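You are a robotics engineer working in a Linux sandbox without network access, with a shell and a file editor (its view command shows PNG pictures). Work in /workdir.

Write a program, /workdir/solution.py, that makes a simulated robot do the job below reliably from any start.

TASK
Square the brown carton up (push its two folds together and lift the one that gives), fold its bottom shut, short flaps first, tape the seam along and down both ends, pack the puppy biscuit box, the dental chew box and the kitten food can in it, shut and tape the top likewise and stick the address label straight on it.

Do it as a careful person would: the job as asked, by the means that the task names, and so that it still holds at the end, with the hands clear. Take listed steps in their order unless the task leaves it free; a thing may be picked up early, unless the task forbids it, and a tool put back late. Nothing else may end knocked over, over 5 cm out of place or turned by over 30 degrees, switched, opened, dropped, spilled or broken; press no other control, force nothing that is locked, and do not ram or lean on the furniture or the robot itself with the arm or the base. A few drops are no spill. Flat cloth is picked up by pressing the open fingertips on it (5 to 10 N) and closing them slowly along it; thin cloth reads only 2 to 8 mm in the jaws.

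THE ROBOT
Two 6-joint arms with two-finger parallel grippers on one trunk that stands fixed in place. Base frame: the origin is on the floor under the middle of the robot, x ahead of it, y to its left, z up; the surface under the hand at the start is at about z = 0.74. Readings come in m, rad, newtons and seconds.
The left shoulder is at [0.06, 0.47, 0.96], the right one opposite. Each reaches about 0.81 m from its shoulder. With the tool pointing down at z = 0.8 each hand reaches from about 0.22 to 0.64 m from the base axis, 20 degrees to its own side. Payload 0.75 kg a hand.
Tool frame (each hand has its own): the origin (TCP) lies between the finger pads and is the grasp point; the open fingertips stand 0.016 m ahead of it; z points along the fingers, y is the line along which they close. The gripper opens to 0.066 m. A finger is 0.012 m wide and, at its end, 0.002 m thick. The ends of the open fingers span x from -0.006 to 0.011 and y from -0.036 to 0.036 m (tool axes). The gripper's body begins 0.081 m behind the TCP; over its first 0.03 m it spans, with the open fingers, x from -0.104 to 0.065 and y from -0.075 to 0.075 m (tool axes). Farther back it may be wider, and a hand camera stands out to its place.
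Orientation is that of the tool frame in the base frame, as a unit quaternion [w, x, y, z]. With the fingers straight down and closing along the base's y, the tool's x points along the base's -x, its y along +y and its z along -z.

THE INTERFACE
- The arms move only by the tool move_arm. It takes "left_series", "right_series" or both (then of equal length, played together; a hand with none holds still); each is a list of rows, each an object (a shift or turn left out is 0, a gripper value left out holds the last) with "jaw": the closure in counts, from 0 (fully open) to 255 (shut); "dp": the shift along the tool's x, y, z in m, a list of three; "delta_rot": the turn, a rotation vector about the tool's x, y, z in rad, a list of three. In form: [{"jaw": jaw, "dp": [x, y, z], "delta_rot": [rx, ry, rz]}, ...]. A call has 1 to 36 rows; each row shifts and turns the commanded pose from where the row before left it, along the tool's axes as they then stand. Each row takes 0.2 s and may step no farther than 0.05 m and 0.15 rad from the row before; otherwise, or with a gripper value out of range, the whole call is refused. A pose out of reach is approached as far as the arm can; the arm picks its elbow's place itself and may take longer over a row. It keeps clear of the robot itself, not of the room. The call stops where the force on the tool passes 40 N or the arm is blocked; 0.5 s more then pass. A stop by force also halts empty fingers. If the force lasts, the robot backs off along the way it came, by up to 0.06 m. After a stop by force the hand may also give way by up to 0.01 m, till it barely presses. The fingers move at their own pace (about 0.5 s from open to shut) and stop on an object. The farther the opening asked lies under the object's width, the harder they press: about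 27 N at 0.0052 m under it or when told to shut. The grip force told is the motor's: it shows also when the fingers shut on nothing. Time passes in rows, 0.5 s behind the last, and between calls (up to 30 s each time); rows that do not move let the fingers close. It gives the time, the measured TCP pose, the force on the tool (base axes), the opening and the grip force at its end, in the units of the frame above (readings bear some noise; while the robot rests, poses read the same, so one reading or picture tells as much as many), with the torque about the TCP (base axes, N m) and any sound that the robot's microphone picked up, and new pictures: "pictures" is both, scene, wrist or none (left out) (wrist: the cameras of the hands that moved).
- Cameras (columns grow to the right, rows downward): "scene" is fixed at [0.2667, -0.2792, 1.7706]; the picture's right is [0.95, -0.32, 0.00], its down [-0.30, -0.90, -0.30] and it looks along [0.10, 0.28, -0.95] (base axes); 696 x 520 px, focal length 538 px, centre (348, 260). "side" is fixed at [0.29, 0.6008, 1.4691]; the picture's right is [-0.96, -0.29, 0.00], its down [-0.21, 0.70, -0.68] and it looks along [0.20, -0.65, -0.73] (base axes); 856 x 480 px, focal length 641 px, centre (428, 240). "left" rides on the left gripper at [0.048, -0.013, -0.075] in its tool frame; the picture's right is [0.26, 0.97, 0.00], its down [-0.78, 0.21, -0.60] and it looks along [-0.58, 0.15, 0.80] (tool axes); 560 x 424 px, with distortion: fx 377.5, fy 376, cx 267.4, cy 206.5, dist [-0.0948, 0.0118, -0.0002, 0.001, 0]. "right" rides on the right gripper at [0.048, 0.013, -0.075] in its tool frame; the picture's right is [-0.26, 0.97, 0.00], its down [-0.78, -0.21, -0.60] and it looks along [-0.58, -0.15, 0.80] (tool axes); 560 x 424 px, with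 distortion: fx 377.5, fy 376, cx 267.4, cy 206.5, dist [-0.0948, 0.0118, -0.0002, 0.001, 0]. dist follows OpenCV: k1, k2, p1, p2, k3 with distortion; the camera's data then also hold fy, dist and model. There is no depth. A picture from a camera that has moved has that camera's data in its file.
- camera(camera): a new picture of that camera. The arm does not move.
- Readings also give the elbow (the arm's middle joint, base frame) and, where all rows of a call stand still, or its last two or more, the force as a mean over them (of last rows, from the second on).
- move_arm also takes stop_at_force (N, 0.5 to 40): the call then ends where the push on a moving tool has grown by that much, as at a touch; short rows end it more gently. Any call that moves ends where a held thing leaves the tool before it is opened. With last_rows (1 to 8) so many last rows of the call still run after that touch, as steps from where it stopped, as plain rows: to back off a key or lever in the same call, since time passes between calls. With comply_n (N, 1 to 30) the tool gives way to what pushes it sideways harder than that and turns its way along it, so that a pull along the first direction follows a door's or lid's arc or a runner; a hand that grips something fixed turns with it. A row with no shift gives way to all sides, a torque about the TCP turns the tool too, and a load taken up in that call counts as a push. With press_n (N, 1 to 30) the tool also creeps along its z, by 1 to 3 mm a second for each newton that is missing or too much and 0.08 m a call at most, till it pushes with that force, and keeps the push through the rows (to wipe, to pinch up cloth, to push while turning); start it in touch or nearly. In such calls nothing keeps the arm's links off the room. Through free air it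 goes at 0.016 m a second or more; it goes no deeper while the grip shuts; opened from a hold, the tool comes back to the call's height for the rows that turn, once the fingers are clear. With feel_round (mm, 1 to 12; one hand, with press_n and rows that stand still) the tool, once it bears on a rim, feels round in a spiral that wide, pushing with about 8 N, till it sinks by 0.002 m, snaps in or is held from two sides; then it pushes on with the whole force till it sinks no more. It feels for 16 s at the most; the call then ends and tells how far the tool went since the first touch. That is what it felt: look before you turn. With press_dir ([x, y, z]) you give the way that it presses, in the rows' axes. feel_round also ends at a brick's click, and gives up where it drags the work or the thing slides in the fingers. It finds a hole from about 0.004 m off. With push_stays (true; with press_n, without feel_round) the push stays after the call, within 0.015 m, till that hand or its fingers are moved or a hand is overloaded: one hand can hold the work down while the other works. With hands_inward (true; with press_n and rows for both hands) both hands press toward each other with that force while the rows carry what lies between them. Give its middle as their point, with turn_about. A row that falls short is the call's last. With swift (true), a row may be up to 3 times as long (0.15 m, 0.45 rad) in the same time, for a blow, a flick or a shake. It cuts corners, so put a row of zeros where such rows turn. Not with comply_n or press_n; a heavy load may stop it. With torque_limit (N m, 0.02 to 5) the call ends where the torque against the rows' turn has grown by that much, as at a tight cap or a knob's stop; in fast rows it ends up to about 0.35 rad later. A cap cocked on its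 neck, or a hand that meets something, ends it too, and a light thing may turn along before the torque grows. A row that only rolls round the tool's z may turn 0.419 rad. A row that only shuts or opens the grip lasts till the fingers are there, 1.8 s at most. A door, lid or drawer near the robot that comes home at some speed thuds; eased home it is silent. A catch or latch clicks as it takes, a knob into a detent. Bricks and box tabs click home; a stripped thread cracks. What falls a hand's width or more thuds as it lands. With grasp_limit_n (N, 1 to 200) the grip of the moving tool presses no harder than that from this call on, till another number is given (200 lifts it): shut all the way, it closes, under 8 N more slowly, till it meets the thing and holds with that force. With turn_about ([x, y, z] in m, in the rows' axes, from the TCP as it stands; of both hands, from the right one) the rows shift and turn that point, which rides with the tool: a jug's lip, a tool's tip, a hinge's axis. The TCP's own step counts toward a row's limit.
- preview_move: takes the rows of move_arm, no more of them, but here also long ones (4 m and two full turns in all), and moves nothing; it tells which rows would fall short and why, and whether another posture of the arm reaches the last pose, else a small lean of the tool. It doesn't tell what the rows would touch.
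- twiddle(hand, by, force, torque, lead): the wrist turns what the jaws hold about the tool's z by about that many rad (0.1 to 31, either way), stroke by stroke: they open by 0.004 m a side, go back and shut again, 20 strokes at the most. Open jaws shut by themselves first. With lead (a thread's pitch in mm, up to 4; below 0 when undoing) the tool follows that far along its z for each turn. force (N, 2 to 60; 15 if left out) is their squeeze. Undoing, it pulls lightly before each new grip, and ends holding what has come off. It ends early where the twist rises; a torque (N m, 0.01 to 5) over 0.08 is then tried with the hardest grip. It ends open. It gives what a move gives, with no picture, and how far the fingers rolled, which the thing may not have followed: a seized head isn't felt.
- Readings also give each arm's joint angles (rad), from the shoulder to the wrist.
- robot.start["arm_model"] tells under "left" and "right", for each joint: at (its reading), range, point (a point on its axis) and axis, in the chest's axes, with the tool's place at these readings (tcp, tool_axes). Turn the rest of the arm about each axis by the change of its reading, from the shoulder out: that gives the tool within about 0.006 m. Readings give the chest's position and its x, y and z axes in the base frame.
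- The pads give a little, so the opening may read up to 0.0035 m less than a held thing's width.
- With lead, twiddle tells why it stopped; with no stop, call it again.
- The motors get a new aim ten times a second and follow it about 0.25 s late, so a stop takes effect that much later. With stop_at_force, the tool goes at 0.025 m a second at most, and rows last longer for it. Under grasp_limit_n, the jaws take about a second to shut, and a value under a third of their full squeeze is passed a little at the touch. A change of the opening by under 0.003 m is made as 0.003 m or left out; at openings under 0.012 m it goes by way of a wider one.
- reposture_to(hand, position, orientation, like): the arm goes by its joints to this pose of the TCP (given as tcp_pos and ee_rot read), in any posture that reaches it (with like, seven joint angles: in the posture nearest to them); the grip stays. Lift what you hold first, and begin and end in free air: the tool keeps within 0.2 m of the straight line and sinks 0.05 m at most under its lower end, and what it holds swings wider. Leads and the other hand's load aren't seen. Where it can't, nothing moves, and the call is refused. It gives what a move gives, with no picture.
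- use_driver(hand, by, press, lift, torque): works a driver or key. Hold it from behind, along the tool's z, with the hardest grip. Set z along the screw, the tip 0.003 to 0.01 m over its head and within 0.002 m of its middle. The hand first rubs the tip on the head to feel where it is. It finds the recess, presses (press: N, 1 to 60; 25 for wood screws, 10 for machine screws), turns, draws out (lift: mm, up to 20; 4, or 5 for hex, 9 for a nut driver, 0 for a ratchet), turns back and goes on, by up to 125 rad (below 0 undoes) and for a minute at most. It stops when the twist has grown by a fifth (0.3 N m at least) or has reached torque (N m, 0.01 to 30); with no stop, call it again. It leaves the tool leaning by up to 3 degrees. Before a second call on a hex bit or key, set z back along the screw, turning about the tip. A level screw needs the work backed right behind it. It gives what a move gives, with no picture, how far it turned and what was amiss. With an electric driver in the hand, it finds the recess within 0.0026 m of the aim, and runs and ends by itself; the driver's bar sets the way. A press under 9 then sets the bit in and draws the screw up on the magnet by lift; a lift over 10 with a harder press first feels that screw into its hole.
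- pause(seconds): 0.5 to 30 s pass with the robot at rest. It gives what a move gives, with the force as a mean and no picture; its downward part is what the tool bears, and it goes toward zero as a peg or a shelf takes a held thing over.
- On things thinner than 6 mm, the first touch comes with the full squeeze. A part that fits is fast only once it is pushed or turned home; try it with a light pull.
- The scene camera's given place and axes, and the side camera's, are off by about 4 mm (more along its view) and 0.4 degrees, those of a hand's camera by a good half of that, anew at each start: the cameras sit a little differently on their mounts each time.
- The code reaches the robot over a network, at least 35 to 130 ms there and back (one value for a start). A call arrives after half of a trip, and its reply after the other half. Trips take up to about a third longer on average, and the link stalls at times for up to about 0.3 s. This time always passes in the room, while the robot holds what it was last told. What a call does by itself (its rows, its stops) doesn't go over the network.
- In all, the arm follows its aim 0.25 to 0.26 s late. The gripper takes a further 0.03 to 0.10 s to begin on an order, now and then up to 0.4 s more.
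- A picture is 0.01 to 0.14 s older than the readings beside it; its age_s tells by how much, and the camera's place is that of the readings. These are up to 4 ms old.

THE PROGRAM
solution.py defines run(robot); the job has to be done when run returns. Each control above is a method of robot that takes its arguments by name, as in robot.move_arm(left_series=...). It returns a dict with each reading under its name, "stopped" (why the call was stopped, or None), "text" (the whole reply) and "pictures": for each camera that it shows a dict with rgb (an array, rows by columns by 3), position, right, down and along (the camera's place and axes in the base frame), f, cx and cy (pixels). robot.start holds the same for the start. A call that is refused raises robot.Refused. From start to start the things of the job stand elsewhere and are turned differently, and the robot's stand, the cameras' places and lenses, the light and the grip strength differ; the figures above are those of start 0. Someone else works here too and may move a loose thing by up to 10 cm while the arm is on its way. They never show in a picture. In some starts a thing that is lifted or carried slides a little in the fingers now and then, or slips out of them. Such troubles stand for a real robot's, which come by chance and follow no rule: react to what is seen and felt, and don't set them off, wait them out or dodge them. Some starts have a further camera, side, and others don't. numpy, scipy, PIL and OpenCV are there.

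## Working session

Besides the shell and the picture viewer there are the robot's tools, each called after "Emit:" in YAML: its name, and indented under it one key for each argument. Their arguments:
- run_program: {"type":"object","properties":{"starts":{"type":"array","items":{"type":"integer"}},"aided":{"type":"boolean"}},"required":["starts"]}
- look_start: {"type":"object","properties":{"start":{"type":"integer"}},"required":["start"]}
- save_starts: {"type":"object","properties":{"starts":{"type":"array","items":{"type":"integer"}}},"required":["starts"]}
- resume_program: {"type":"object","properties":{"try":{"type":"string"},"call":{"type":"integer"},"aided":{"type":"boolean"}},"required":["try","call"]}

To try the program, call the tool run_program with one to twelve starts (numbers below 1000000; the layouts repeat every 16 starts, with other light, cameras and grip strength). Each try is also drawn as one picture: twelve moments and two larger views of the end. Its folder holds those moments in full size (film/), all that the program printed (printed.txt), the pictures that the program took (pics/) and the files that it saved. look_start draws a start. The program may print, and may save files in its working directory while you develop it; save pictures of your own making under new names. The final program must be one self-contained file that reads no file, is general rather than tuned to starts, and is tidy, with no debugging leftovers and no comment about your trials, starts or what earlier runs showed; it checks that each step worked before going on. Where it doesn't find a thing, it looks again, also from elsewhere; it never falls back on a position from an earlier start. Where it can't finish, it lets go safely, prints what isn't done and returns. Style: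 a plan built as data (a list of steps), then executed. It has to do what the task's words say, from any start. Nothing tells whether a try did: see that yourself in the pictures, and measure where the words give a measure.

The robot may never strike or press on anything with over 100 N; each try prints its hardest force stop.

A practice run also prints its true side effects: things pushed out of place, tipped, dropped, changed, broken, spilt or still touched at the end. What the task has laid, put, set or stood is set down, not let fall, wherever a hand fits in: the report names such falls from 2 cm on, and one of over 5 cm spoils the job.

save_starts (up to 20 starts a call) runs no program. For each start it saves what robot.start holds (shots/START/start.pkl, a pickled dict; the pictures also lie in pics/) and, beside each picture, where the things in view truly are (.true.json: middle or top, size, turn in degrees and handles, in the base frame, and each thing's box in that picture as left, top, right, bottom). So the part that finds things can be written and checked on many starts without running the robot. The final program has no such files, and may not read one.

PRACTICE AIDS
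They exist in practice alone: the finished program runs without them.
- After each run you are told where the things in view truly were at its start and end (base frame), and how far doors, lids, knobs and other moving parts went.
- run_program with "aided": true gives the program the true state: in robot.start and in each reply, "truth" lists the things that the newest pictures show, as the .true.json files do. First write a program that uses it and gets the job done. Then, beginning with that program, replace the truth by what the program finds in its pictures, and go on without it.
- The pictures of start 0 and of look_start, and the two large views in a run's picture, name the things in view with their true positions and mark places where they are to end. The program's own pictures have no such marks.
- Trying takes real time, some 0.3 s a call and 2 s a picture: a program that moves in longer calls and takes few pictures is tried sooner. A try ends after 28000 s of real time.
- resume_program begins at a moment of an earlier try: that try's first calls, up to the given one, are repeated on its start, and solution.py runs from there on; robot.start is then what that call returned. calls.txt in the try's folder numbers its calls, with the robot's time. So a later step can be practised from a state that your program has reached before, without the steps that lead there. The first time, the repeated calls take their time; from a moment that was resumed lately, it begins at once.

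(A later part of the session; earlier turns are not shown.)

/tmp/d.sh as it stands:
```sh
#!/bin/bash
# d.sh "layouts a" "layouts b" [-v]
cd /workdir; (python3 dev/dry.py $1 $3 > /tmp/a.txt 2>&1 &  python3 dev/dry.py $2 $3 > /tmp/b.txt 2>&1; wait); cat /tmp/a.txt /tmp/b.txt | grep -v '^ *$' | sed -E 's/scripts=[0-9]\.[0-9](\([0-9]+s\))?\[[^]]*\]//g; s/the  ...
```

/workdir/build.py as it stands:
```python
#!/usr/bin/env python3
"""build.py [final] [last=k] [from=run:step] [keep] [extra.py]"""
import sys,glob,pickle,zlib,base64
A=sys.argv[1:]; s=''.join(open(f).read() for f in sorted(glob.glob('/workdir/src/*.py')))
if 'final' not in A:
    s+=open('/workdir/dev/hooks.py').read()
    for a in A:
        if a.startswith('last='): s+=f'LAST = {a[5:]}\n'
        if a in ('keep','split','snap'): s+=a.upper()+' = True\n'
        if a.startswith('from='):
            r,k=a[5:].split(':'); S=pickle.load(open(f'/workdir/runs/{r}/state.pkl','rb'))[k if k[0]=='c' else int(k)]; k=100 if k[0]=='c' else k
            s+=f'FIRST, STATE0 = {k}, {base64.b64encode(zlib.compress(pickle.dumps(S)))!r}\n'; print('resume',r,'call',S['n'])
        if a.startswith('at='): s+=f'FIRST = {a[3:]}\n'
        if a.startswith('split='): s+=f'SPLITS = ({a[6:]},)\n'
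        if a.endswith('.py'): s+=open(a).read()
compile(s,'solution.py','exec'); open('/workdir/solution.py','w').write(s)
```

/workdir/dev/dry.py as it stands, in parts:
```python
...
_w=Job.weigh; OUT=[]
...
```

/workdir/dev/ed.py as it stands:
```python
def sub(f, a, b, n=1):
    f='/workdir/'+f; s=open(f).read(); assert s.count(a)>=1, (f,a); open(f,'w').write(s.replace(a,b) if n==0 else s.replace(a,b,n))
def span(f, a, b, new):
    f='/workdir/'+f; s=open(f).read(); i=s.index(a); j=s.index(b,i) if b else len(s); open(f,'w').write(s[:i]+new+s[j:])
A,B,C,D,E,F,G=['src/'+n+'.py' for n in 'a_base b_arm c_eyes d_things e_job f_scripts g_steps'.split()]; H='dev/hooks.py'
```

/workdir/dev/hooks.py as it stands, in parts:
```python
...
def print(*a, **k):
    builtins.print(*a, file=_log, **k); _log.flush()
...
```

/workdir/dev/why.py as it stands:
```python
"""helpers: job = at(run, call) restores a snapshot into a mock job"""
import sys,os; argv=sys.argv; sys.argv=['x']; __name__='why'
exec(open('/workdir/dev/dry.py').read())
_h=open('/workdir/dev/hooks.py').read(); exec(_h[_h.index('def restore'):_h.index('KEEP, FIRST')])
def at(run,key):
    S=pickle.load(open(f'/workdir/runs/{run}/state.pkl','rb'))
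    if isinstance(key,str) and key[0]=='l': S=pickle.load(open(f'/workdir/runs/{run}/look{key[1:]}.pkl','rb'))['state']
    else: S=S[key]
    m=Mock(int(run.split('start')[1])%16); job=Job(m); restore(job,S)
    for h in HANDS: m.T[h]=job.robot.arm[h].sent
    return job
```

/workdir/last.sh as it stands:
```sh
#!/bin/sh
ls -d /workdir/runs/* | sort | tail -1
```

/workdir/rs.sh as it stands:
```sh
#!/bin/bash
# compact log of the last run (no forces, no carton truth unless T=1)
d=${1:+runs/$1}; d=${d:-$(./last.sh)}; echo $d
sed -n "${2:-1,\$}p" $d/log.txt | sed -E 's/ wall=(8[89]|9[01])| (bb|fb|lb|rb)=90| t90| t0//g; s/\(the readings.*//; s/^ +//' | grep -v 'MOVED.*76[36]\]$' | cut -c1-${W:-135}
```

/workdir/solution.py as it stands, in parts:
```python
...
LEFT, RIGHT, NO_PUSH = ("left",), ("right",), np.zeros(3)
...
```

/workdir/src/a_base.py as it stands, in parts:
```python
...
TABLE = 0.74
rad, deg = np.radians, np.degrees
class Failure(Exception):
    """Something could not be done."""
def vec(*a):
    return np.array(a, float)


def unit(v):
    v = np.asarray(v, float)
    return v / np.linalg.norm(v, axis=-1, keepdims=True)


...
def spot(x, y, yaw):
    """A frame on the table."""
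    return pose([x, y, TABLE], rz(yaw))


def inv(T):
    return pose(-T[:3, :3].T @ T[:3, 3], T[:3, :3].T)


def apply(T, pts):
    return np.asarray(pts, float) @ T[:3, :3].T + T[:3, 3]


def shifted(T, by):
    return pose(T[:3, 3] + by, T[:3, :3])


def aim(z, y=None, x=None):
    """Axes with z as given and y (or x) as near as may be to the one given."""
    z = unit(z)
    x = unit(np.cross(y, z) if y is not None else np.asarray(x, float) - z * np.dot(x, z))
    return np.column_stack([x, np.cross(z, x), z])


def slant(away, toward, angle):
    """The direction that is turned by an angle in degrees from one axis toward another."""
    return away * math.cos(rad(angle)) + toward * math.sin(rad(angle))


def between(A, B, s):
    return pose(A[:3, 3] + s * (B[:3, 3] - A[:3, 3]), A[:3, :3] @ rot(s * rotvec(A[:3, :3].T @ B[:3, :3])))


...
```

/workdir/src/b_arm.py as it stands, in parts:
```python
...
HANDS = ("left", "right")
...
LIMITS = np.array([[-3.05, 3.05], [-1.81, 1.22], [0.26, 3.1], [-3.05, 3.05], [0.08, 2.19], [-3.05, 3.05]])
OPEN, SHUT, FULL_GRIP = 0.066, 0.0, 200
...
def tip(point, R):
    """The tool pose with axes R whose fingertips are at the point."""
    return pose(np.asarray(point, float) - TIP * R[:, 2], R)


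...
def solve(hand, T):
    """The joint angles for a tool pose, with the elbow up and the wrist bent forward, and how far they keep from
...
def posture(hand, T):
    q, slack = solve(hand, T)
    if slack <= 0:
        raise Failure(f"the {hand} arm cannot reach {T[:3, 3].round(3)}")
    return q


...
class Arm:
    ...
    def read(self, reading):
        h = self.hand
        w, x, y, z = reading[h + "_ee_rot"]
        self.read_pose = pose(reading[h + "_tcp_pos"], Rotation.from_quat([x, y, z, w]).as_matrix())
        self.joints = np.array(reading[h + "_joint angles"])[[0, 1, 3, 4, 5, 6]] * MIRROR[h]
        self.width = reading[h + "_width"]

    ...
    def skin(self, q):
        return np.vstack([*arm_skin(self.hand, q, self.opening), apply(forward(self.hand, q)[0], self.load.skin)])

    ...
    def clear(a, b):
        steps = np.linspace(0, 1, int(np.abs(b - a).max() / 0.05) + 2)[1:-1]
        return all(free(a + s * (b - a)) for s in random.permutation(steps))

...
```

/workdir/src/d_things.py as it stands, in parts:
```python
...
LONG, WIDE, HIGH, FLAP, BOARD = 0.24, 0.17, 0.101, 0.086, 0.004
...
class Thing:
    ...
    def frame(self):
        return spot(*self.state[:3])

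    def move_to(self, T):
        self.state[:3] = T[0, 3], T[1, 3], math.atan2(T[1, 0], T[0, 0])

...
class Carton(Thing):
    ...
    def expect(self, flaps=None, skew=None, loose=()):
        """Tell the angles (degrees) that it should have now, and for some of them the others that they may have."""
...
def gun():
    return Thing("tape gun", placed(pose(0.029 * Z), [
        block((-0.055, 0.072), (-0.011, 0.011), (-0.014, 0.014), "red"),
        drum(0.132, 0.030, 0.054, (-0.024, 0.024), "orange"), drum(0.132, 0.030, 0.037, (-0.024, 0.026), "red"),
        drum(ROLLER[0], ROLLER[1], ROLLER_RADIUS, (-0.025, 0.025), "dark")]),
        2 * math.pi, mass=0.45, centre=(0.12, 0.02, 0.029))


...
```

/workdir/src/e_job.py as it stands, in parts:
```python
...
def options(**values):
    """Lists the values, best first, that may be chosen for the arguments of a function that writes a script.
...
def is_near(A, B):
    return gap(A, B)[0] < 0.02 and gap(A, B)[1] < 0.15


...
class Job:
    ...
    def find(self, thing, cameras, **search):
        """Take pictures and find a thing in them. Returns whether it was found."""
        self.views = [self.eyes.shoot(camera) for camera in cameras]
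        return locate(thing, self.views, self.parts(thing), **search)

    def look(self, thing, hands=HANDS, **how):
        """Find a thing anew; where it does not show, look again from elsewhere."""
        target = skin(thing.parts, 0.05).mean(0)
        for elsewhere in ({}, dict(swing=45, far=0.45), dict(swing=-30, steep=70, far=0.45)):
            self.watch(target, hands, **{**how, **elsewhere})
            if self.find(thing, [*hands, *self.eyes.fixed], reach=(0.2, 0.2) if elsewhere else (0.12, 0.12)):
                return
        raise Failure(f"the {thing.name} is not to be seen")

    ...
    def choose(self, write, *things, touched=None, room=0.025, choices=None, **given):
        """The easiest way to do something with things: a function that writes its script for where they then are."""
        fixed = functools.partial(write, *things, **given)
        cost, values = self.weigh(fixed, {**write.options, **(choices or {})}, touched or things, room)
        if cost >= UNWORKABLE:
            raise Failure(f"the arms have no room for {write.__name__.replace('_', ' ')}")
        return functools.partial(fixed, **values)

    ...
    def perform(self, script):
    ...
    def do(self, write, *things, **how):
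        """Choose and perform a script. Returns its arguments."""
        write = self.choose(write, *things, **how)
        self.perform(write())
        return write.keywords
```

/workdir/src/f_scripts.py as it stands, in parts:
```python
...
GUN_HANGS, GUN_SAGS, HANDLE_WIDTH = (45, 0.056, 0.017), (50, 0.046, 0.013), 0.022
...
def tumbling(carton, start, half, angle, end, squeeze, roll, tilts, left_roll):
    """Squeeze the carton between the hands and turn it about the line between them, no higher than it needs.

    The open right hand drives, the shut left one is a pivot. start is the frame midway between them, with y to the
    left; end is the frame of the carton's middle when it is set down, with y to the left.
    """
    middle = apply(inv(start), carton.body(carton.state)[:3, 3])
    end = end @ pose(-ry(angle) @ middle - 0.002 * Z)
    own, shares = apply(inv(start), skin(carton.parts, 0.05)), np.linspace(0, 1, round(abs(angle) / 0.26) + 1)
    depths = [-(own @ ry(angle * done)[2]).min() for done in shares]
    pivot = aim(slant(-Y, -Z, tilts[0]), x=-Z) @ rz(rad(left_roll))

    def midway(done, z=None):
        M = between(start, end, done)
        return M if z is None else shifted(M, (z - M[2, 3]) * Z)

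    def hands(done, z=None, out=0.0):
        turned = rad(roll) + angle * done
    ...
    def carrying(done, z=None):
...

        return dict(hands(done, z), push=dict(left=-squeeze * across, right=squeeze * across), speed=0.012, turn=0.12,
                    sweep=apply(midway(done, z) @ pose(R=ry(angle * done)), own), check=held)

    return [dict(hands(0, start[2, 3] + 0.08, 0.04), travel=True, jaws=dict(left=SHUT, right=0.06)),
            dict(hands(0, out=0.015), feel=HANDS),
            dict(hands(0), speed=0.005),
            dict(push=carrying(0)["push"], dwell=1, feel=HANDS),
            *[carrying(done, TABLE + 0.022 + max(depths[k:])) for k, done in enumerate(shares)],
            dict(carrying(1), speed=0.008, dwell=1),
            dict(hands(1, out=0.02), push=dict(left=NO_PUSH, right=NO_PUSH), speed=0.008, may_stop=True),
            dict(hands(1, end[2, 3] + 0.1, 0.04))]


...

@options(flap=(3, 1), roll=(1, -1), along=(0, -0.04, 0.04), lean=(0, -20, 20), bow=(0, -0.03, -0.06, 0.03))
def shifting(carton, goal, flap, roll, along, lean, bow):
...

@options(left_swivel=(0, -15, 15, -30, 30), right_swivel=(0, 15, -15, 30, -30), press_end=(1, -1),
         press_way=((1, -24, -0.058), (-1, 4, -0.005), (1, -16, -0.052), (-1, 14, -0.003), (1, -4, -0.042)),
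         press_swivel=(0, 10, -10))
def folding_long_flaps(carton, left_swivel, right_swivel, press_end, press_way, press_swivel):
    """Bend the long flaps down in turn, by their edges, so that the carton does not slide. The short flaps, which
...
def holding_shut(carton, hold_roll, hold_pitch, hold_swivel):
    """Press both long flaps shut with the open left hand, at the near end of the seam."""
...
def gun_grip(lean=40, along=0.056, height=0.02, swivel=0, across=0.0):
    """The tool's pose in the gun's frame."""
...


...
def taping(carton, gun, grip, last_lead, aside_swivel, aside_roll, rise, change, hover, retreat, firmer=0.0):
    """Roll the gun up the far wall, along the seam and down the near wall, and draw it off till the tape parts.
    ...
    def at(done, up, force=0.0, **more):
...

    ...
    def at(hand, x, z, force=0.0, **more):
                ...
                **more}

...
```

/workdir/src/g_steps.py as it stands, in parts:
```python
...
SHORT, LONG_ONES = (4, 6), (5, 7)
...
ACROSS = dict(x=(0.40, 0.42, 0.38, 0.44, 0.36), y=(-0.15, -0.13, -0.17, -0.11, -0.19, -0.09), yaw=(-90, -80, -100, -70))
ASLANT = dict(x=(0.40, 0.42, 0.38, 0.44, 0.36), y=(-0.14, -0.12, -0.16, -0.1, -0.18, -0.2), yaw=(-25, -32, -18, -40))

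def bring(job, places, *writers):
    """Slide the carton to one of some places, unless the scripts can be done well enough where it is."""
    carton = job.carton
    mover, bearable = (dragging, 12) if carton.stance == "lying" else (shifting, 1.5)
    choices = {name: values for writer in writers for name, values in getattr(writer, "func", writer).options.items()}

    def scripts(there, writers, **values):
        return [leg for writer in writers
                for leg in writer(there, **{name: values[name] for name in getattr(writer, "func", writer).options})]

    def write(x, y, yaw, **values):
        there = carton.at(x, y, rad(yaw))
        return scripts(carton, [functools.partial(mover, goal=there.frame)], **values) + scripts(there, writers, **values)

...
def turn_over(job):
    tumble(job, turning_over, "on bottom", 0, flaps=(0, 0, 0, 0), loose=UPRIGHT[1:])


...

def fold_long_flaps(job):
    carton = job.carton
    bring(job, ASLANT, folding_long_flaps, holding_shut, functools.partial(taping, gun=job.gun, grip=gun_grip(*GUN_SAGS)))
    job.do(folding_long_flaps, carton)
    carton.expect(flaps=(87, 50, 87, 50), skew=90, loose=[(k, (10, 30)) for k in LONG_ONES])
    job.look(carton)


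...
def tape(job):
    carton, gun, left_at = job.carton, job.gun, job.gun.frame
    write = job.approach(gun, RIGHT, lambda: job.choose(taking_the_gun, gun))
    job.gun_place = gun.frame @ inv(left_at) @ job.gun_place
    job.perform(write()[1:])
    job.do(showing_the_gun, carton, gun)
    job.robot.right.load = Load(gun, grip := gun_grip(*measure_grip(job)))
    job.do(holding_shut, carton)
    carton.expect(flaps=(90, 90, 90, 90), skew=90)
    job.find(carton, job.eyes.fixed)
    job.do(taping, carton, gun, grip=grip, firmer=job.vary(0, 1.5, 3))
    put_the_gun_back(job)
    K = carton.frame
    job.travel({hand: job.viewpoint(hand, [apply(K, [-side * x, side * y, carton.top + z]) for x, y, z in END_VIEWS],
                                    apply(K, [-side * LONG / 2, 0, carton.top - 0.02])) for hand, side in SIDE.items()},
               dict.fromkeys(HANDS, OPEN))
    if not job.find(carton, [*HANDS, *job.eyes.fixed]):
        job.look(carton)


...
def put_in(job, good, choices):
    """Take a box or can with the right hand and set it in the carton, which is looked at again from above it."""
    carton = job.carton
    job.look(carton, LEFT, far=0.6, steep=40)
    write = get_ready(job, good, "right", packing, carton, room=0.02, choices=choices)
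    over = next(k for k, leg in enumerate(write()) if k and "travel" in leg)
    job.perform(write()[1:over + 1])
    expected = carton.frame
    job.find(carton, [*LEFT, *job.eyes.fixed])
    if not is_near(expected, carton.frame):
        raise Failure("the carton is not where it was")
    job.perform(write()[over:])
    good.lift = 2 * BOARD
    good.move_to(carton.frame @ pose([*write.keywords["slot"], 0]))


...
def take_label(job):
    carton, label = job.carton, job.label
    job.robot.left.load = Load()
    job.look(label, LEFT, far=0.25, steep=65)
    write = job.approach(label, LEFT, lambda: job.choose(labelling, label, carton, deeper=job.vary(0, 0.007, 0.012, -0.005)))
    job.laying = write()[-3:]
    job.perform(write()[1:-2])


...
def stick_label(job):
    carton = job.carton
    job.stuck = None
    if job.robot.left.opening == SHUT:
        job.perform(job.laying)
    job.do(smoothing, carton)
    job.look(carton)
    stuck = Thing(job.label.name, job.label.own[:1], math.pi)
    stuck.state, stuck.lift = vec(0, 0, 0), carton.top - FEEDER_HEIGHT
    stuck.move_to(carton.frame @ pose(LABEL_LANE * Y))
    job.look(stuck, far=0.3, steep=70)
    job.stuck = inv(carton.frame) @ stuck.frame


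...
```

```bash
cd /workdir && sed -n '/^def folding_long_flaps/,/^def holding_shut/p' src/f_scripts.py | sed -n 14,42p; cat > /tmp/w.py <<'EOF'
exec(open('/workdir/dev/why.py').read())
stance=argv[1]; LIM=1e9
job=at('132_start32',4 if stance=='f' else 4); c=job.carton
job.things=[c,job.gun,job.label]
if stance=='b': c.stance='on bottom'
for yaw in (-15,-25,-35):
  for y in (-0.11,-0.14,-0.17):
    row=[]
    for x in (0.36,0.38,0.40,0.42):
        c.state[:]=x,y,rad(yaw),*rad(vec(90,85,0,85,0))
        a,va=_w(job,functools.partial(folding_long_flaps,c),folding_long_flaps.options,(c,))
        ch={**holding_shut.options,**taping.options}
        def wr(**v): return holding_shut(c,**{k:v[k] for k in holding_shut.options})+taping(c,job.gun,gun_grip(*GUN_SAGS),**{k:v[k] for k in taping.options})
        b,vb=_w(job,wr,ch,(c,))
        pick=''.join(str(folding_long_flaps.options[k].index(v)) for k,v in va.items())
        row.append(f"{min(a,999):5.1f}[{pick}]{min(b,999):5.1f}")
    print(stance,yaw,y,' | '.join(row),flush=True)
EOF
(timeout 560 python3 /tmp/w.py f > /tmp/a.txt 2>&1 & timeout 560 python3 /tmp/w.py b > /tmp/b.txt 2>&1; wait); cat /tmp/a.txt /tmp/b.txt
```

```text
                "push": {hand: force * K[:3, :3] @ slant(-Z, inward, max(18 - pitch, 0))}, **more}

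    def landing(hand):
        return [edge(hand, -20, up=0.012, speed=0.012, feel=(hand,)), edge(hand, -20, 5, feel=(hand,)), edge(hand, 12, 8)]

    def finishing(hand):
        return [*[edge(hand, angle, 5.5) for angle in (46, 55, 65, 76)],
                edge(hand, 86, 5.5, dwell=22, check=arrived((hand,), 0.016, "a long flap")),
                edge(hand, 72, 2), edge(hand, 58), edge(hand, 46),
                {hand: K[:3, :3] @ vec(0, 0.05 * SIDE[hand], 0.06), "speed": 0.015}]

    def press(z, force=0.0, **more):
        """One open fingertip is on one short flap, and the flank of the other finger on the other one's edge."""
        roll, lean, lane = press_way
        R = rz(rad(press_swivel)) @ rx(rad(lean)) @ aim(slant(-Z, press_end * X, 20), x=roll * Y)
        upper = vec(press_end * 0.048, lane, carton.middle + SHORT_HINGE + z)
        return dict(right=K @ tip(upper - 0.035 * press_end * np.sign(R[0, 1]) * R[:, 1], R),
                    push=dict(right=-force * Z), shun=[carton.flap(3), carton.flap(1), carton.flap(1, 33)], **more)

    return [dict(edge("left", -20, up=0.04), right=press(0.14)["right"], travel=True, jaws=dict(left=SHUT, right=OPEN)),
            press(0.055, feel=RIGHT), press(0.03, speed=0.008),
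            press(-0.005, 5, speed=0.005, dwell=1, check=arrived(RIGHT, 0.012, "pressing the short flaps")),
            *landing("left"), edge("left", 24, 8), edge("left", 36, 7, dwell=1),
            press(0.01, speed=0.008), press(0.14), *finishing("left"),
            edge("right", -20, up=0.04, travel=True, jaws=dict(right=SHUT)), *landing("right"),
            edge("right", 24, 8), edge("right", 36, 7), *finishing("right")]


@options(hold_roll=(1, -1), hold_pitch=(45, 55, 62, 38), hold_swivel=(0, -15, 15))
f -15 -0.11   2.4[00140]  0.1 |   2.4[00140]999.0 |   2.5[20140]999.0 |   3.5[20142]999.0
f -15 -0.14   2.4[20140]  0.0 |   2.4[20140]999.0 |   2.4[20140]999.0 |   4.3[40142]999.0
f -15 -0.17   2.4[20140]  0.0 |   3.9[40120]  0.1 |   5.3[40142]999.0 | 999.0[40140]999.0
f -25 -0.11   2.5[20140]  0.0 |   2.5[20140]  0.0 |   2.5[20140]  0.0 |   2.6[20140]999.0
f -25 -0.14   2.5[20140]  0.0 |   2.5[20140]  0.0 |   4.4[40142]  0.0 |   4.4[40142]999.0
f -25 -0.17   3.4[40120]  0.0 |   3.7[40120]  0.0 | 999.0[40140]  0.0 | 999.0[40140]  0.2
f -35 -0.11   3.6[21140]  0.0 |   3.3[21140]  0.0 | 999.0[41140]  0.0 | 999.0[41140]  0.0
f -35 -0.14 999.0[41120]  0.0 | 999.0[41120]  0.0 |   7.5[41142]  0.0 | 999.0[40140]  0.0
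f -35 -0.17 999.0[41120]  0.0 | 999.0[40120]  0.0 | 999.0[40140]  0.0 | 999.0[40140]  0.0
b -15 -0.11   2.0[00140]  1.2 |   2.0[00140]  0.3 |   2.0[00140]  1.4 |   2.1[20140]999.0
b -15 -0.14   2.0[00140]  1.1 |   2.1[20140]  0.4 |   2.0[20140]  1.3 |   2.2[20140]999.0
b -15 -0.17   2.0[20140]999.0 |   2.3[20140]999.0 |   3.0[40120]  1.3 | 999.0[40120]  0.4
b -25 -0.11   2.1[01140]  0.9 |   2.2[21140]  1.1 |   2.2[21140]  0.4 |   2.2[20140]  0.3
b -25 -0.14   2.1[21140]  0.9 |   2.2[21140]  0.4 |   2.8[21140]  0.4 |   3.1[40120]  0.3
b -25 -0.17   3.0[41120]  0.9 |   3.1[41120]  0.4 | 999.0[41120]  0.4 | 999.0[40120]  0.3
b -35 -0.11   2.4[23140]  0.3 |   2.4[23140]  0.4 |   2.6[21140]  0.3 |   5.5[41142]  0.2
b -35 -0.14   2.5[23140]  0.3 |   3.6[41120]  0.5 |   3.5[41120]  0.3 | 999.0[41120]  0.2
b -35 -0.17   3.4[43120]  0.3 | 999.0[41120]  0.5 | 999.0[41120]  0.3 | 999.0[41120]  0.3
```

```bash
cd /workdir && grep -h "plan folding_long" runs/13[02]_*/log.txt | sed -E 's/.*flaps [0-9.]+//' | sort | uniq -c | sort -rn | head -8; cat > /tmp/e.py <<'EOF'
import sys; sys.path.insert(0,'dev')
from ed import *
sub(F,'''@options(left_swivel=(0, -15, 15, -30, 30), right_swivel=(0, 15, -15, 30, -30), press_end=(1, -1),
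         press_way=((1, -24, -0.058), (-1, 4, -0.005), (1, -16, -0.052), (-1, 14, -0.003), (1, -4, -0.042)),
         press_swivel=(0, 10, -10))''','''@options(left_swivel=(15, 0, 30, -15), right_swivel=(0, 15, -15, 30, -30), press_end=(-1, 1), press_swivel=(0, -10, 10),
         press_way=((1, -4, -0.042), (1, -16, -0.052), (1, -24, -0.058), (-1, 4, -0.005), (-1, 14, -0.003)))''')
sub(G,'ASLANT = dict(x=(0.40, 0.42, 0.38, 0.44, 0.36), y=(-0.14, -0.12, -0.16, -0.1, -0.18, -0.2), yaw=(-25, -32, -18, -40))',
'ASLANT = dict(x=(0.385, 0.40, 0.37, 0.415), y=(-0.13, -0.115, -0.145, -0.16, -0.1, -0.18), yaw=(-26, -22, -31, -18))')
# sliding between the hands
sub(F,'''    own, shares = apply(inv(start), skin(carton.parts, 0.05)), np.linspace(0, 1, round(abs(angle) / 0.26) + 1)
''','''    own, shares = apply(inv(start), skin(carton.parts, 0.05)), np.linspace(0, 1, max(5, round(abs(angle) / 0.26) + 1))
''')
sub(F,'*[carrying(done, TABLE + 0.022 + max(depths[k:])) for k, done in enumerate(shares)],','*[carrying(done, TABLE + 0.022 * bool(angle) + max(depths[k:])) for k, done in enumerate(shares)],')
sub(F,'''@options(flap=(3, 1), roll=(1, -1),''','''@options(slide_roll=(180, 0), left_tilt=(20, 30, 10), right_tilt=(22, 15, 30), pivot_roll=(0, 40, -40))
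def sliding(carton, goal, slide_roll, left_tilt, right_tilt, pivot_roll):
    """Take the carton between the hands and slide it to a goal frame."""
    start, end = shifted(carton.frame, (carton.middle + 0.01) * Z), shifted(goal, carton.middle * Z)
    return tumbling(carton, start, WIDE / 2 + BOARD, 0, end, 8, slide_roll, (left_tilt, right_tilt, right_tilt), pivot_roll)


@options(flap=(3, 1), roll=(1, -1),''')
sub(G,'''    mover, bearable = (dragging, 12) if carton.stance == "lying" else (shifting, 1.5)
''','''    if carton.stance == "lying":
        mover, bearable = dragging, 12
    else:
        mover, bearable = (sliding, 20) if max(carton.state[k] for k in LONG_ONES) > rad(25) else (shifting, 1.5)
''')
sub(G,'''    carton, gun, left_at = job.carton, job.gun, job.gun.frame
''','''    carton, gun, left_at = job.carton, job.gun, job.gun.frame
    bring(job, ASLANT, *sealing(job))
''')
sub(G,'''def fold_long_flaps(job):
    carton = job.carton
    bring(job, ASLANT, folding_long_flaps, holding_shut, functools.partial(taping, gun=job.gun, grip=gun_grip(*GUN_SAGS)))
''','''def sealing(job):
    """The scripts that the carton's place has to allow for, however far the gun slips in the hand."""
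    return holding_shut, functools.partial(taping, gun=job.gun, grip=gun_grip(*GUN_SAGS))


def fold_long_flaps(job):
    carton = job.carton
    bring(job, ASLANT, folding_long_flaps, *sealing(job))
''')
sub(G,'''    job.find(carton, job.eyes.fixed)
    job.do(taping''','''    job.confirm(carton, job.eyes.fixed)
    job.do(taping''')
sub(G,'''    expected = carton.frame
    job.find(carton, [*LEFT, *job.eyes.fixed])
    if not is_near(expected, carton.frame):
        raise Failure("the carton is not where it was")
''','''    job.confirm(carton, [*LEFT, *job.eyes.fixed])
''')
sub(E,'''    def look(self, thing, hands=HANDS, **how):''','''    def confirm(self, thing, cameras):
        """Make sure that pictures do not show a thing elsewhere than it is believed to be."""
        expected = thing.frame
        if self.find(thing, cameras) and not is_near(expected, thing.frame):
            raise Failure(f"the {thing.name} is not where it was")

    def look(self, thing, hands=HANDS, **how):''')
sub(G,'''    job.laying = write()[-3:]
    job.perform(write()[1:-2])''','''    job.laying = lambda: write()[-3:]
    job.perform(write()[1:-2])''')
sub(G,'''        job.perform(job.laying)
''','''        job.look(carton, RIGHT, far=0.45)
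        job.perform(job.laying())
''')
EOF
python3 /tmp/e.py; grep -n "13:\|14:" /dev/null; ./rs.sh 132_start14 340,368 | cut -c1-170
```

```text
     24  left_swivel:15 press_end:-1 press_way:(1, -4, -0.042)
      4  left_swivel:30 press_end:-1 press_way:(1, -4, -0.042) press_swivel:-10
      4  left_swivel:15 right_swivel:15 press_end:-1 press_way:(1, -4, -0.042)
      2  left_swivel:30 press_end:-1 press_way:(1, -16, -0.052)
      1  left_swivel:30 right_swivel:15 press_end:-1 press_way:(1, -16, -0.052)
runs/132_start14
.[484] l[367,-89,860] m[4,1,-1] F[0,0,2] w0 C[373,-226,792] y162 bt=90 ft=90 lt=90 rt=90  
plan smoothing 1.0 right_lean:25 left_roll:-1
.[486] r[455,-118,866] m[-2,-2,2] F[1,1,1] w30 C[373,-227,792] y162 bt=90 ft=90 lt=90 rt=90  
.[487] r[455,-118,847] m[-2,-2,-1] F[1,1,17] w29 C[373,-227,792] y162 bt=90 ft=90 lt=90 rt=90  
.[488] l[367,-89,860] m[4,1,-3] F[1,0,2] w8 C[373,-227,792] y162 bt=90 ft=90 lt=90 rt=90  
.[489] l[333,-79,870] m[3,-1,5] F[1,-5,-1] w8 C[373,-226,792] y162 bt=90 ft=90 lt=90 rt=90  
.[490] l[295,-66,930] m[3,-1,4] F[0,-4,-2] w8 C[373,-226,792] y162 bt=90 ft=90 lt=90 rt=90  
.[492] l[410,-104,866] m[0,2,0] F[0,-2,0] w8 C[373,-226,793] y162 bt=90 ft=90 lt=90 rt=90  
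.[493] l[366,-89,847] m[-3,-1,-1] F[-4,6,18] w51 C[373,-226,792] y162 bt=90 ft=90 lt=90 rt=90  
.[493] l[366,-89,847] m[-3,-1,-1] F[-4,6,18] w51 r[455,-118,847] m[-1,-1,-1] F[-6,-4,15] w29 C[373,-226,792] y162 bt=90 ft=90 lt=90 rt=
Trouble, trying to stick the label on: the right arm cannot reach [ 0.467 -0.119  0.933].
.[494]  C[373,-226,792] y162 bt=90 ft=90 lt=90 rt=90  
.[495]  C[373,-226,792] y162 bt=90 ft=90 lt=90 rt=90  
.[496] l[363,-90,896] m[1,4,3] F[-1,0,-2] w52 r[454,-120,896] m[-2,0,8] F[-6,-4,-1] w30 C[373,-226,792] y162 bt=90 ft=90 lt=90 rt=90  
see[498] brown carton q0.66/1 [401,-142] [-17,90,90,90,90,90] err[3,1,1] 1.1 | C[373,-226,792] y162 bt=90 ft=90 lt=90 rt=90 
see[503] brown carton q0.61/1 [400,-144] [-17,90,90,90,90,90] err[2,-1,1] 0.9 | C[373,-226,792] y162 bt=90 ft=90 lt=90 rt=90 
CHECK FAILED
plan smoothing 0.2 left_roll:-1 left_lean:45
.[505] r[457,-118,866] m[-2,-2,3] F[1,0,2] w30 C[373,-226,792] y162 bt=90 ft=90 lt=90 rt=90  
.[506] r[457,-118,847] m[-1,-4,-1] F[0,0,17] w29 C[373,-226,792] y162 bt=90 ft=90 lt=90 rt=90  
.[507] l[319,-5,994] m[0,2,4] F[1,-3,0] w8 C[373,-226,793] y162 bt=90 ft=90 lt=90 rt=90  
.[508] l[285,6,1004] m[1,0,1] F[2,-4,0] w8 C[373,-226,793] y162 bt=90 ft=90 lt=90 rt=90  
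.[509] l[247,17,1064] m[0,3,-2] F[1,0,-2] w8 C[373,-226,793] y162 bt=90 ft=90 lt=90 rt=90  
.[511] l[412,-104,866] m[-1,0,-1] F[-3,6,1] w8 C[373,-226,793] y162 bt=90 ft=90 lt=90 rt=90  
.[512] l[367,-90,847] m[-3,1,0] F[-8,12,18] w52 C[373,-226,792] y162 bt=90 ft=90 lt=90 rt=90  
.[514] l[367,-90,917] m[4,-1,4] F[1,-2,0] w52 r[460,-119,931] m[3,0,0] F[-5,-4,-1] w52 C[377,-228,792] y162 bt=90 ft=90 lt=90 rt=90  
see[519] brown carton q0.61/1 [404,-146] [-17,90,90,90,90,90] err[2,-1,1] 0.7 | C[377,-228,792] y162 bt=90 ft=90 lt=90 rt=90 
see[525] address labe q0.94/1 [413,-99] -18 err[1,-1] 0.0 z0.845
ALL DONE
```

```bash
cd /workdir && cat > /tmp/e.py <<'EOF'
import sys; sys.path.insert(0,'dev')
from ed import *
sub(B,'''    q, slack = solve(hand, T)
    if slack <= 0:
        raise Failure(f"the {hand} arm cannot reach {T[:3, 3].round(3)}")
    return q
''','''    """The joint angles that reach a tool pose, or very nearly."""
    q, slack = solve(hand, T)
    if slack < -0.12:
        raise Failure(f"the {hand} arm cannot reach {T[:3, 3].round(3)}")
    return np.clip(q, *LIMITS.T)
''')
EOF
python3 /tmp/e.py; grep -n "LIMITS =" -A1 src/b_arm.py; grep -n "posture(" src/*.py; cat > dev/x1.py <<'EOF'
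def experiment(job):
    c = job.carton
    goal = spot(c.state[0] + 0.03, c.state[1] - 0.07, c.state[2] + 0.1)
    job.do(sliding, c, goal=goal); c.move_to(goal); job.look(c)
EOF
./build.py from=132_start9:5 last=5 dev/x1.py; grep -n "^STEP" runs/132_start9/log.txt | sed -n 12,14p
```

```text
11:LIMITS = np.array([[-3.05, 3.05], [-1.81, 1.22], [0.26, 3.1], [-3.05, 3.05], [0.08, 2.19], [-3.05, 3.05]])
12-OPEN, SHUT, FULL_GRIP = 0.066, 0.0, 200
src/b_arm.py:65:def posture(hand, T):
src/b_arm.py:186:                q = posture(self.hand, wanted)
src/b_arm.py:348:        ends, rows = {hand: posture(hand, T) for hand, T in goals.items()}, {}
resume 132_start9 call 122
281:STEP 11 fold the long flaps of the top [404] t=788.0
305:STEP 12 tape the top [434] t=900.9
343:STEP 13 take the address label [485] t=1037.3
```

Emit:
resume_program:
  try: "132_start9"
  call: 122
  aided: true

```text
start 9: the program ran to its end; ended at 324 s after 0 calls; force stops 0; side effects: none; picture: runs/134_start9/film.png
truly, at the start (base frame, m): brown carton middle [0.423, -0.127, 0.742], turned -87.0 degrees; puppy biscuit box middle [0.477, 0.121, 0.759], turned 15.0 degrees; brown carton inside top [0.379, -0.129, 0.828], turned -87.0 degrees; dental chew box middle [0.33, 0.197, 0.756], turned -179.0 degrees; kitten food can middle [0.342, 0.096, 0.759], turned 113.0 degrees; address label middle [0.601, 0.118, 0.815], turned -100.0 degrees; orange ball middle [0.327, 0.301, 0.762], turned -90.0 degrees; blue ball middle [0.389, 0.301, 0.762], turned -90.0 degrees; brown carton left bottom flap middle [0.332, -0.096, 0.749], turned to 0.0 degrees (shut 90.0, open 0.0); brown carton front bottom flap middle [0.329, -0.131, 0.742], turned to 0.0 degrees (shut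 90.0, open 0.0); green ball middle [0.327, 0.363, 0.762], turned -90.0 degrees; ball stand middle [0.358, 0.333, 0.744], turned -90.0 degrees; thumb nut middle [0.47, 0.271, 0.747], turned -90.0 degrees; yellow ball middle [0.389, 0.363, 0.762], turned -90.0 degrees; brown carton left wall middle [0.421, -0.092, 0.749], turned to 2.0 degrees (shut 90.0, open 0.0); pompom teaser middle [0.56, 0.267, 0.778], turned -90.0 degrees
truly, at the end (base frame, m): brown carton middle [0.35, -0.203, 0.876], turned -25.0 degrees; puppy biscuit box middle [0.477, 0.121, 0.759], turned 15.0 degrees; brown carton inside top [0.388, -0.125, 0.921], turned -25.0 degrees; dental chew box middle [0.33, 0.197, 0.756], turned -179.0 degrees; kitten food can middle [0.342, 0.096, 0.759], turned 113.0 degrees; address label middle [0.601, 0.118, 0.815], turned -100.0 degrees; brown carton front bottom flap middle [0.365, -0.173, 0.954], turned to 51.0 degrees (shut 90.0, open 0.0); brown carton back bottom flap middle [0.416, -0.08, 0.954], turned to 51.6 degrees (shut 90.0, open 0.0); brown carton left bottom flap middle [0.319, -0.094, 0.924], turned to 88.9 degrees (shut 90.0, open 0.0); brown carton left wall middle [0.28, -0.074, 0.876], turned to 87.7 degrees (shut 90.0, open 0.0); brown carton back wall middle [0.431, -0.049, 0.876], turned to 92.3 degrees (shut 90.0, open 0.0); brown carton right bottom flap middle [0.462, -0.158, 0.924], turned to 88.9 degrees (shut 90.0, open 0.0); brown carton right wall middle [0.501, -0.178, 0.876], turned to 87.7 degrees (shut 90.0, open 0.0); brown carton front top flap middle [0.351, -0.202, 0.783], turned to 1.9 degrees (shut 90.0, open 0.0); brown carton left top flap middle [0.28, -0.074, 0.787], turned to 0.0 degrees (shut 90.0, open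 0.0); brown carton right top flap middle [0.501, -0.178, 0.787], turned to 0.0 degrees (shut 90.0, open 0.0)
truly, parts that move: brown carton left bottom flap turns from 90 (shut) to 0 (open) degrees: 0 at the start, 0 to 137.2 on the way, 88.9 at the end; brown carton front bottom flap turns from 90 (shut) to 0 (open) degrees: 0 at the start, 0 to 89.3 on the way, 51 at the end; brown carton left wall turns from 90 (shut) to 0 (open) degrees: 2 at the start, 2 to 134.6 on the way, 87.7 at the end; brown carton right bottom flap turns from 90 (shut) to 0 (open) degrees: -0 at the start, -0 to 138 on the way, 88.9 at the end; brown carton back bottom flap turns from 90 (shut) to 0 (open) degrees: 0 at the start, 0 to 90.3 on the way, 51.6 at the end; brown carton right wall turns from 90 (shut) to 0 (open) degrees: 2 at the start, 2 to 134.6 on the way, 87.7 at the end; brown carton back wall turns from 90 (shut) to 0 (open) degrees: 178 at the start, 45.4 to 178 on the way, 92.3 at the end; brown carton right top flap turns from 90 (shut) to 0 (open) degrees: -0 at the start, -0 to -0 on the way, 0 at the end
```

```bash
cd /workdir && tail -12 runs/134_start9/log.txt | cut -c1-200; cat > /tmp/w.py <<'EOF'
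exec(open('/workdir/dev/why.py').read())
LIM=0.5
for step in (5,12):
  job=at('132_start9',step); c=job.carton; s0=c.state.copy()
  for dx,dy in ((0.03,-0.07),(0.07,0),(-0.04,0.05),(0.0,-0.09),(0.06,0.06)):
    c.state=s0.copy(); goal=c.frame; c.state[:2]+=dx,dy
    try: job.choose(sliding, c, goal=goal)
    except Failure as e: pass
    print(step,dx,dy,*OUT); OUT.clear()
EOF
python3 /tmp/w.py 2>&1 | grep -v "^ *$" | cut -c1-220
```

```text
    if 'experiment' in globals(): experiment(job)
                                  ~~~~~~~~~~^^^^^
  File "solution.py", line 2442, in experiment
    job.do(sliding, c, goal=goal); c.move_to(goal); job.look(c)
    ~~~~~~^^^^^^^^^^^^^^^^^^^^^^^
  File "solution.py", line 1422, in do
    write = self.choose(write, *things, **how)
  File "solution.py", line 1345, in choose
    raise Failure(f"the arms have no room for {write.__name__.replace('_', ' ')}")
<run_path>.Failure: the arms have no room for sliding

END [122] t=0
5 0.03 -0.07 sliding=11837.3[left_tilt:30 pivot_rol:-40]
        l-reach -0.349@2(0-5); l-q1 0.057@6(6-6) /12
5 0.07 0 sliding=11268.2[left_tilt:30 pivot_rol:-40]
        l-reach -0.248@2(0-5); l-q1 0.103@6(6-6) /12
5 -0.04 0.05 sliding=10102.0[]
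        edge -0.032@4(4-7) /12
5 0.0 -0.09 sliding=11159.5[left_tilt:30 pivot_rol:-40]
        l-reach -0.260@2(0-5); l-q1 0.103@6(6-6) /12
5 0.06 0.06 sliding=0.3
12 0.03 -0.07 sliding=11070.2[left_tilt:30 right_til:30 pivot_rol:-40]
        l-reach -0.342@2(1-4); l-q1 -0.123@1(0-7) /12
12 0.07 0 sliding=9961.9[left_tilt:30 right_til:30 pivot_rol:-40]
        l-q1 -0.193@2(0-6); l-body-address -0.013@1(1-5) /12
12 -0.04 0.05 sliding=3219.1[left_tilt:30 right_til:30]
        edge -0.017@4(4-6) /12
12 0.0 -0.09 sliding=9337.8[left_tilt:30 right_til:30 pivot_rol:-40]
        l-reach -0.268@2(2-4); l-q1 -0.156@1(0-7) /12
12 0.06 0.06 sliding=1013.8[left_tilt:30 right_til:30]
        l-body-address -0.004@1(1-5); l-tips-address -0.005@1(1-4); l-q1 0.107@2(1-4) /12
```

```bash
cd /workdir && cat > /tmp/e.py <<'EOF'
import sys; sys.path.insert(0,'dev')
from ed import *
sub(F,'np.linspace(0, 1, max(5, round(abs(angle) / 0.26) + 1))','np.linspace(0, 1, round(abs(angle) / 0.26) + 1)')
sub(F,'TABLE + 0.022 * bool(angle) + max','TABLE + 0.022 + max')
span(F,'@options(slide_roll=(180, 0)','@options(flap=(3, 1), roll=(1, -1),','''@options(slide_roll=(1, -1), slide_lean=(10, 25, 40, -10), slide_at=(0, -0.03, 0.03))
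def sliding(carton, goal, slide_roll, slide_lean, slide_at):
    """Press the long flaps shut with the open right hand and slide the carton to a goal frame."""
    own, way = apply(inv(carton.frame), skin(carton.parts, 0.05)), unit((goal - carton.frame)[:3, 3] + 0.004 * Z)

    def right(done, z, force=0.0, pull=0.0, **more):
        grip = tip([slide_at, 0, carton.top + 0.002 + z], aim(slant(-Z, X, slide_lean), y=slide_roll * Y))
        return dict(right=between(carton.frame, goal, done) @ grip, push=dict(right=pull * way - force * Z), speed=0.008,
                    **more)

    return [right(0, 0.1, travel=True, jaws=dict(right=OPEN)), right(0, 0.07, feel=RIGHT), right(0, 0.045),
            right(0, 0.03, 4), right(0, 0, 9, dwell=1, feel=RIGHT),
            *[right(done, 0, 9, 3, turn=0.04, sweep=apply(between(carton.frame, goal, done), own)) for done in (0.5, 1)],
            right(1, 0, 9, dwell=1), right(1, 0.03), right(1, 0.1)]


''')
EOF
python3 /tmp/e.py; sed -n '/^def span/,/^$/p' dev/ed.py; grep -c "flap=(3, 1)" src/f_scripts.py; python3 /tmp/w.py 2>&1 | grep -v "^ *$" | cut -c1-220; ./build.py from=132_start9:5 last=5 dev/x1.py
```

```text
def span(f, a, b, new):
    f='/workdir/'+f; s=open(f).read(); i=s.index(a); j=s.index(b,i) if b else len(s); open(f,'w').write(s[:i]+new+s[j:])
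A,B,C,D,E,F,G=['src/'+n+'.py' for n in 'a_base b_arm c_eyes d_things e_job f_scripts g_steps'.split()]; H='dev/hooks.py'
1
5 0.03 -0.07 sliding=0.2
5 0.07 0 sliding=0.2
5 -0.04 0.05 sliding=3067.2[slide_lea:-10 slide_at:0.03]
        edge -0.012@5(5-5) /10
5 0.0 -0.09 sliding=0.3
5 0.06 0.06 sliding=6828.3[slide_at:0.03]
        r-reach -0.283@0(0-2) /10
12 0.03 -0.07 sliding=0.1
12 0.07 0 sliding=0.1
12 -0.04 0.05 sliding=0.5
12 0.0 -0.09 sliding=0.1
12 0.06 0.06 sliding=0.1
resume 132_start9 call 122
```

Emit:
resume_program:
  try: "132_start9"
  call: 122
  aided: true

```text
start 9: the program ran to its end; ended at 499 s after 72 calls; force stops 0; side effects: none; picture: runs/135_start9/film.png
truly, at the start (base frame, m): brown carton middle [0.423, -0.127, 0.742], turned -87.0 degrees; puppy biscuit box middle [0.477, 0.121, 0.759], turned 15.0 degrees; brown carton inside top [0.379, -0.129, 0.828], turned -87.0 degrees; dental chew box middle [0.33, 0.197, 0.756], turned -179.0 degrees; kitten food can middle [0.342, 0.096, 0.759], turned 113.0 degrees; address label middle [0.601, 0.118, 0.815], turned -100.0 degrees; orange ball middle [0.327, 0.301, 0.762], turned -90.0 degrees; blue ball middle [0.389, 0.301, 0.762], turned -90.0 degrees; brown carton left bottom flap middle [0.332, -0.096, 0.749], turned to 0.0 degrees (shut 90.0, open 0.0); brown carton front bottom flap middle [0.329, -0.131, 0.742], turned to 0.0 degrees (shut 90.0, open 0.0); green ball middle [0.327, 0.363, 0.762], turned -90.0 degrees; ball stand middle [0.358, 0.333, 0.744], turned -90.0 degrees; thumb nut middle [0.47, 0.271, 0.747], turned -90.0 degrees; yellow ball middle [0.389, 0.363, 0.762], turned -90.0 degrees; brown carton left wall middle [0.421, -0.092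, 0.749], turned to 2.0 degrees (shut 90.0, open 0.0); pompom teaser middle [0.56, 0.267, 0.778], turned -90.0 degrees
truly, at the end (base frame, m): brown carton middle [0.359, -0.258, 0.876], turned -24.0 degrees; puppy biscuit box middle [0.477, 0.121, 0.759], turned 15.0 degrees; brown carton inside top [0.394, -0.178, 0.921], turned -24.0 degrees; dental chew box middle [0.33, 0.197, 0.756], turned -179.0 degrees; kitten food can middle [0.342, 0.096, 0.759], turned 113.0 degrees; address label middle [0.601, 0.118, 0.815], turned -100.0 degrees; brown carton left bottom flap middle [0.324, -0.149, 0.923], turned to 90.0 degrees (shut 90.0, open 0.0); brown carton right bottom flap middle [0.469, -0.21, 0.923], turned to 90.0 degrees (shut 90.0, open 0.0); brown carton right wall middle [0.508, -0.228, 0.876], turned to 87.7 degrees (shut 90.0, open 0.0); brown carton left wall middle [0.285, -0.131, 0.876], turned to 87.7 degrees (shut 90.0, open 0.0); brown carton front bottom flap middle [0.376, -0.218, 0.927], turned to 90.2 degrees (shut 90.0, open 0.0); brown carton back bottom flap middle [0.417, -0.141, 0.927], turned to 90.3 degrees (shut 90.0, open 0.0); brown carton right top flap middle [0.508, -0.229, 0.787], turned to 0.0 degrees (shut 90.0, open 0.0); brown carton back wall middle [0.435, -0.101, 0.876], turned to 92.3 degrees (shut 90.0, open 0.0); brown carton left top flap middle [0.285, -0.131, 0.787], turned to 0.0 degrees (shut 90.0, open 0.0); red tape gun middle [0.433, -0.53, 0.769], turned 4.0 degrees
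truly, parts that move: brown carton left bottom flap turns from 90 (shut) to 0 (open) degrees: 0 at the start, 0 to 90 on the way, 90 at the end; brown carton front bottom flap turns from 90 (shut) to 0 (open) degrees: 0 at the start, 0 to 90.3 on the way, 90.2 at the end; brown carton left wall turns from 90 (shut) to 0 (open) degrees: 2 at the start, 2 to 87.7 on the way, 87.7 at the end; brown carton back bottom flap turns from 90 (shut) to 0 (open) degrees: 51.6 at the start, 51.6 to 90.3 on the way, 90.3 at the end; brown carton back wall turns from 90 (shut) to 0 (open) degrees: 92.3 at the start, 92.3 to 92.3 on the way, 92.3 at the end; brown carton right bottom flap turns from 90 (shut) to 0 (open) degrees: 88.9 at the start, 88.9 to 90.1 on the way, 90 at the end; brown carton right wall turns from 90 (shut) to 0 (open) degrees: 87.7 at the start, 87.7 to 87.7 on the way, 87.7 at the end; brown carton front top flap turns from 90 (shut) to 0 (open) degrees: 1.9 at the start, 0.6 to 4.3 on the way, 0.7 at the end
```

```bash
cd /workdir && ./rs.sh 135_start9 | grep -v "^g\[" | cut -c1-170 | head -40
```

```text
runs/135_start9
plan sliding 0.1 slide_lean:-10
.[124] r[392,-122,1002] m[-1,1,1] F[5,4,1] w66 C[350,-203,876] y-25 bb=52 fb=51 lb=89 rb=89  
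.[125] r[392,-122,932] m[1,-1,0] F[1,1,16] w65 C[351,-202,876] y-25  
.[126] r[422,-192,1032] m[1,0,-1] F[-4,-3,-2] w66 C[384,-272,876] y-21 bb=52 fb=52 lb=89 rb=89  
see[131] brown carton q0.70/1 [420,-188] [-21,90,87,52,87,50] err[3,4,1] -0.1 | C[384,-272,876] y-21 bb=52 fb=52 lb=89 rb=89 
STEP 5 tape the bottom [131] t=339.6
plan scripts 4322.8 hold_swivel:-15 hover:(-0.01, 0.025)
plan write 0.2 x:0.4 y:-0.18
plan sliding 0.0 
.[133] r[420,-188,1002] m[0,1,1] F[0,-1,1] w66 C[384,-272,876] y-21 bb=52 fb=52 lb=89 rb=89  
.[134] r[420,-188,932] m[-1,1,0] F[1,1,17] w65 C[384,-271,876] y-21  
.[135] r[400,-180,1032] m[-2,0,1] F[-1,0,-2] w66 C[360,-263,876] y-24 bb=53 fb=52 lb=89 rb=89  
see[140] brown carton q0.71/1 [401,-181] [-25,90,87,53,87,51] err[3,4,1] -0.5 | C[360,-263,876] y-24 bb=53 fb=52 lb=89 rb=89 
plan scripts 0.1 hold_pitch:38
plan taking_the_gun 0.0 
see[142] tape gun q0.77/1 [349,-552] 4 err[3,1] -0.7 z0.769
.[143] r[416,-547,788] m[0,-1,0] F[1,-1,1] w46 C[360,-263,876] y-24 bb=53 fb=52 lb=89 rb=89  
.[144] r[416,-547,748] m[-2,3,-1] F[-4,0,6] w46 C[360,-263,876] y-24 bb=53 fb=52 lb=89 rb=89  
.[145] r[416,-547,748] m[0,3,0] F[-4,0,5] w22 C[360,-263,876] y-24 bb=53 fb=52 lb=89 rb=89  
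.[146] r[416,-547,758] m[0,2,0] F[1,-1,-8] w22 C[360,-263,876] y-24 bb=53 fb=52 lb=89 rb=89  
.[147] r[416,-547,788] m[1,3,4] F[1,-1,-7] w22 C[360,-263,876] y-24 bb=53 fb=52 lb=89 rb=89  
plan showing_the_gun 0.0 
grip[155] [49,5,12] 44.1 sw1.2 q0.61 err handle[-1,-2,7] centre[-3,0,5]
plan holding_shut 0.1 hold_pitch:38
see[160] brown carton q0.80/1 [400,-181] [-24,90,90,90,90,90] err[2,4,1] 0.3 | C[360,-263,876] y-24 
plan taping 0.0 
plan laying_the_gun_down 0.0 
.[184] r[590,-574,814] m[0,-3,1] F[0,0,-3] w22 C[359,-258,876] y-24  
.[185] r[408,-547,760] m[1,-2,2] F[-2,0,1] w22 C[359,-258,876] y-24  
.[186] r[408,-547,748] m[-1,-2,0] F[-4,0,5] w22 C[359,-258,876] y-24  
.[187] r[408,-547,748] m[-1,-2,0] F[-2,0,1] w46 C[359,-258,876] y-24  
.[188] r[408,-547,878] m[1,-3,4] F[0,0,-1] w66 C[359,-258,876] y-24  
see[189] tape gun q0.77/1 [345,-553] 4 err[4,1] -0.4 z0.769
see[194] brown carton q0.64/1 [399,-176] [-24,90,90,90,90,90] err[2,4,1] -0.1 | C[359,-258,876] y-24 
ALL DONE
END [194] t=498.9
```

```bash
cd /workdir && cat > /tmp/e.py <<'EOF'
import sys; sys.path.insert(0,'dev')
from ed import *
sub(G,'''    carton.expect(flaps=(90, 90, 90, 90), skew=90)
''','''    carton.expect(flaps=(90, 90, 90, 90), skew=90, loose=[(k, (52,)) for k in LONG_ONES])
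''')
EOF
python3 /tmp/e.py; (LIM=5 timeout 560 /tmp/d.sh "0 2" "4 8") 2>&1 | cut -c1-200; ./build.py
```

```text
== 0 gun [ 0.378 -0.544  0.08 ]
  end t 837 calls 215 cpu 56
== 2 gun [ 0.333 -0.575  0.248]
  square  
        sweep-tape gu -0.002@21(21-21); l-body-dental  -0.000@18(16-18); l-tips-dental  -0.005@3(3-12) /22
  end t 817 calls 209 cpu 63
== 4 gun [ 0.396 -0.426  0.239]
  square  scripts=6264.6[along:0.035 right_til:25 left_roll:-1 slide:0.09]
        r-tips-tape gu -0.021@3(2-9); l-body-address -0.003@18(3-18); sweep-tape gu -0.003@21(21-21); l-body-puppy b 0.002@16(16-16); l-tips-puppy b -0.002@3(3-5); r-body-tape gu 0.006@7(3-8) /22
  pack the puppy biscuit t=452 passing_over=4084.1[along:0.02 away:(-0.025, 0) y:-0.02]
        l-tips-address -0.011@3(1-4) /12
  end t 869 calls 224 cpu 70
== 8 gun [ 0.449 -0.502  0.12 ]
  end t 868 calls 223 cpu 67
```

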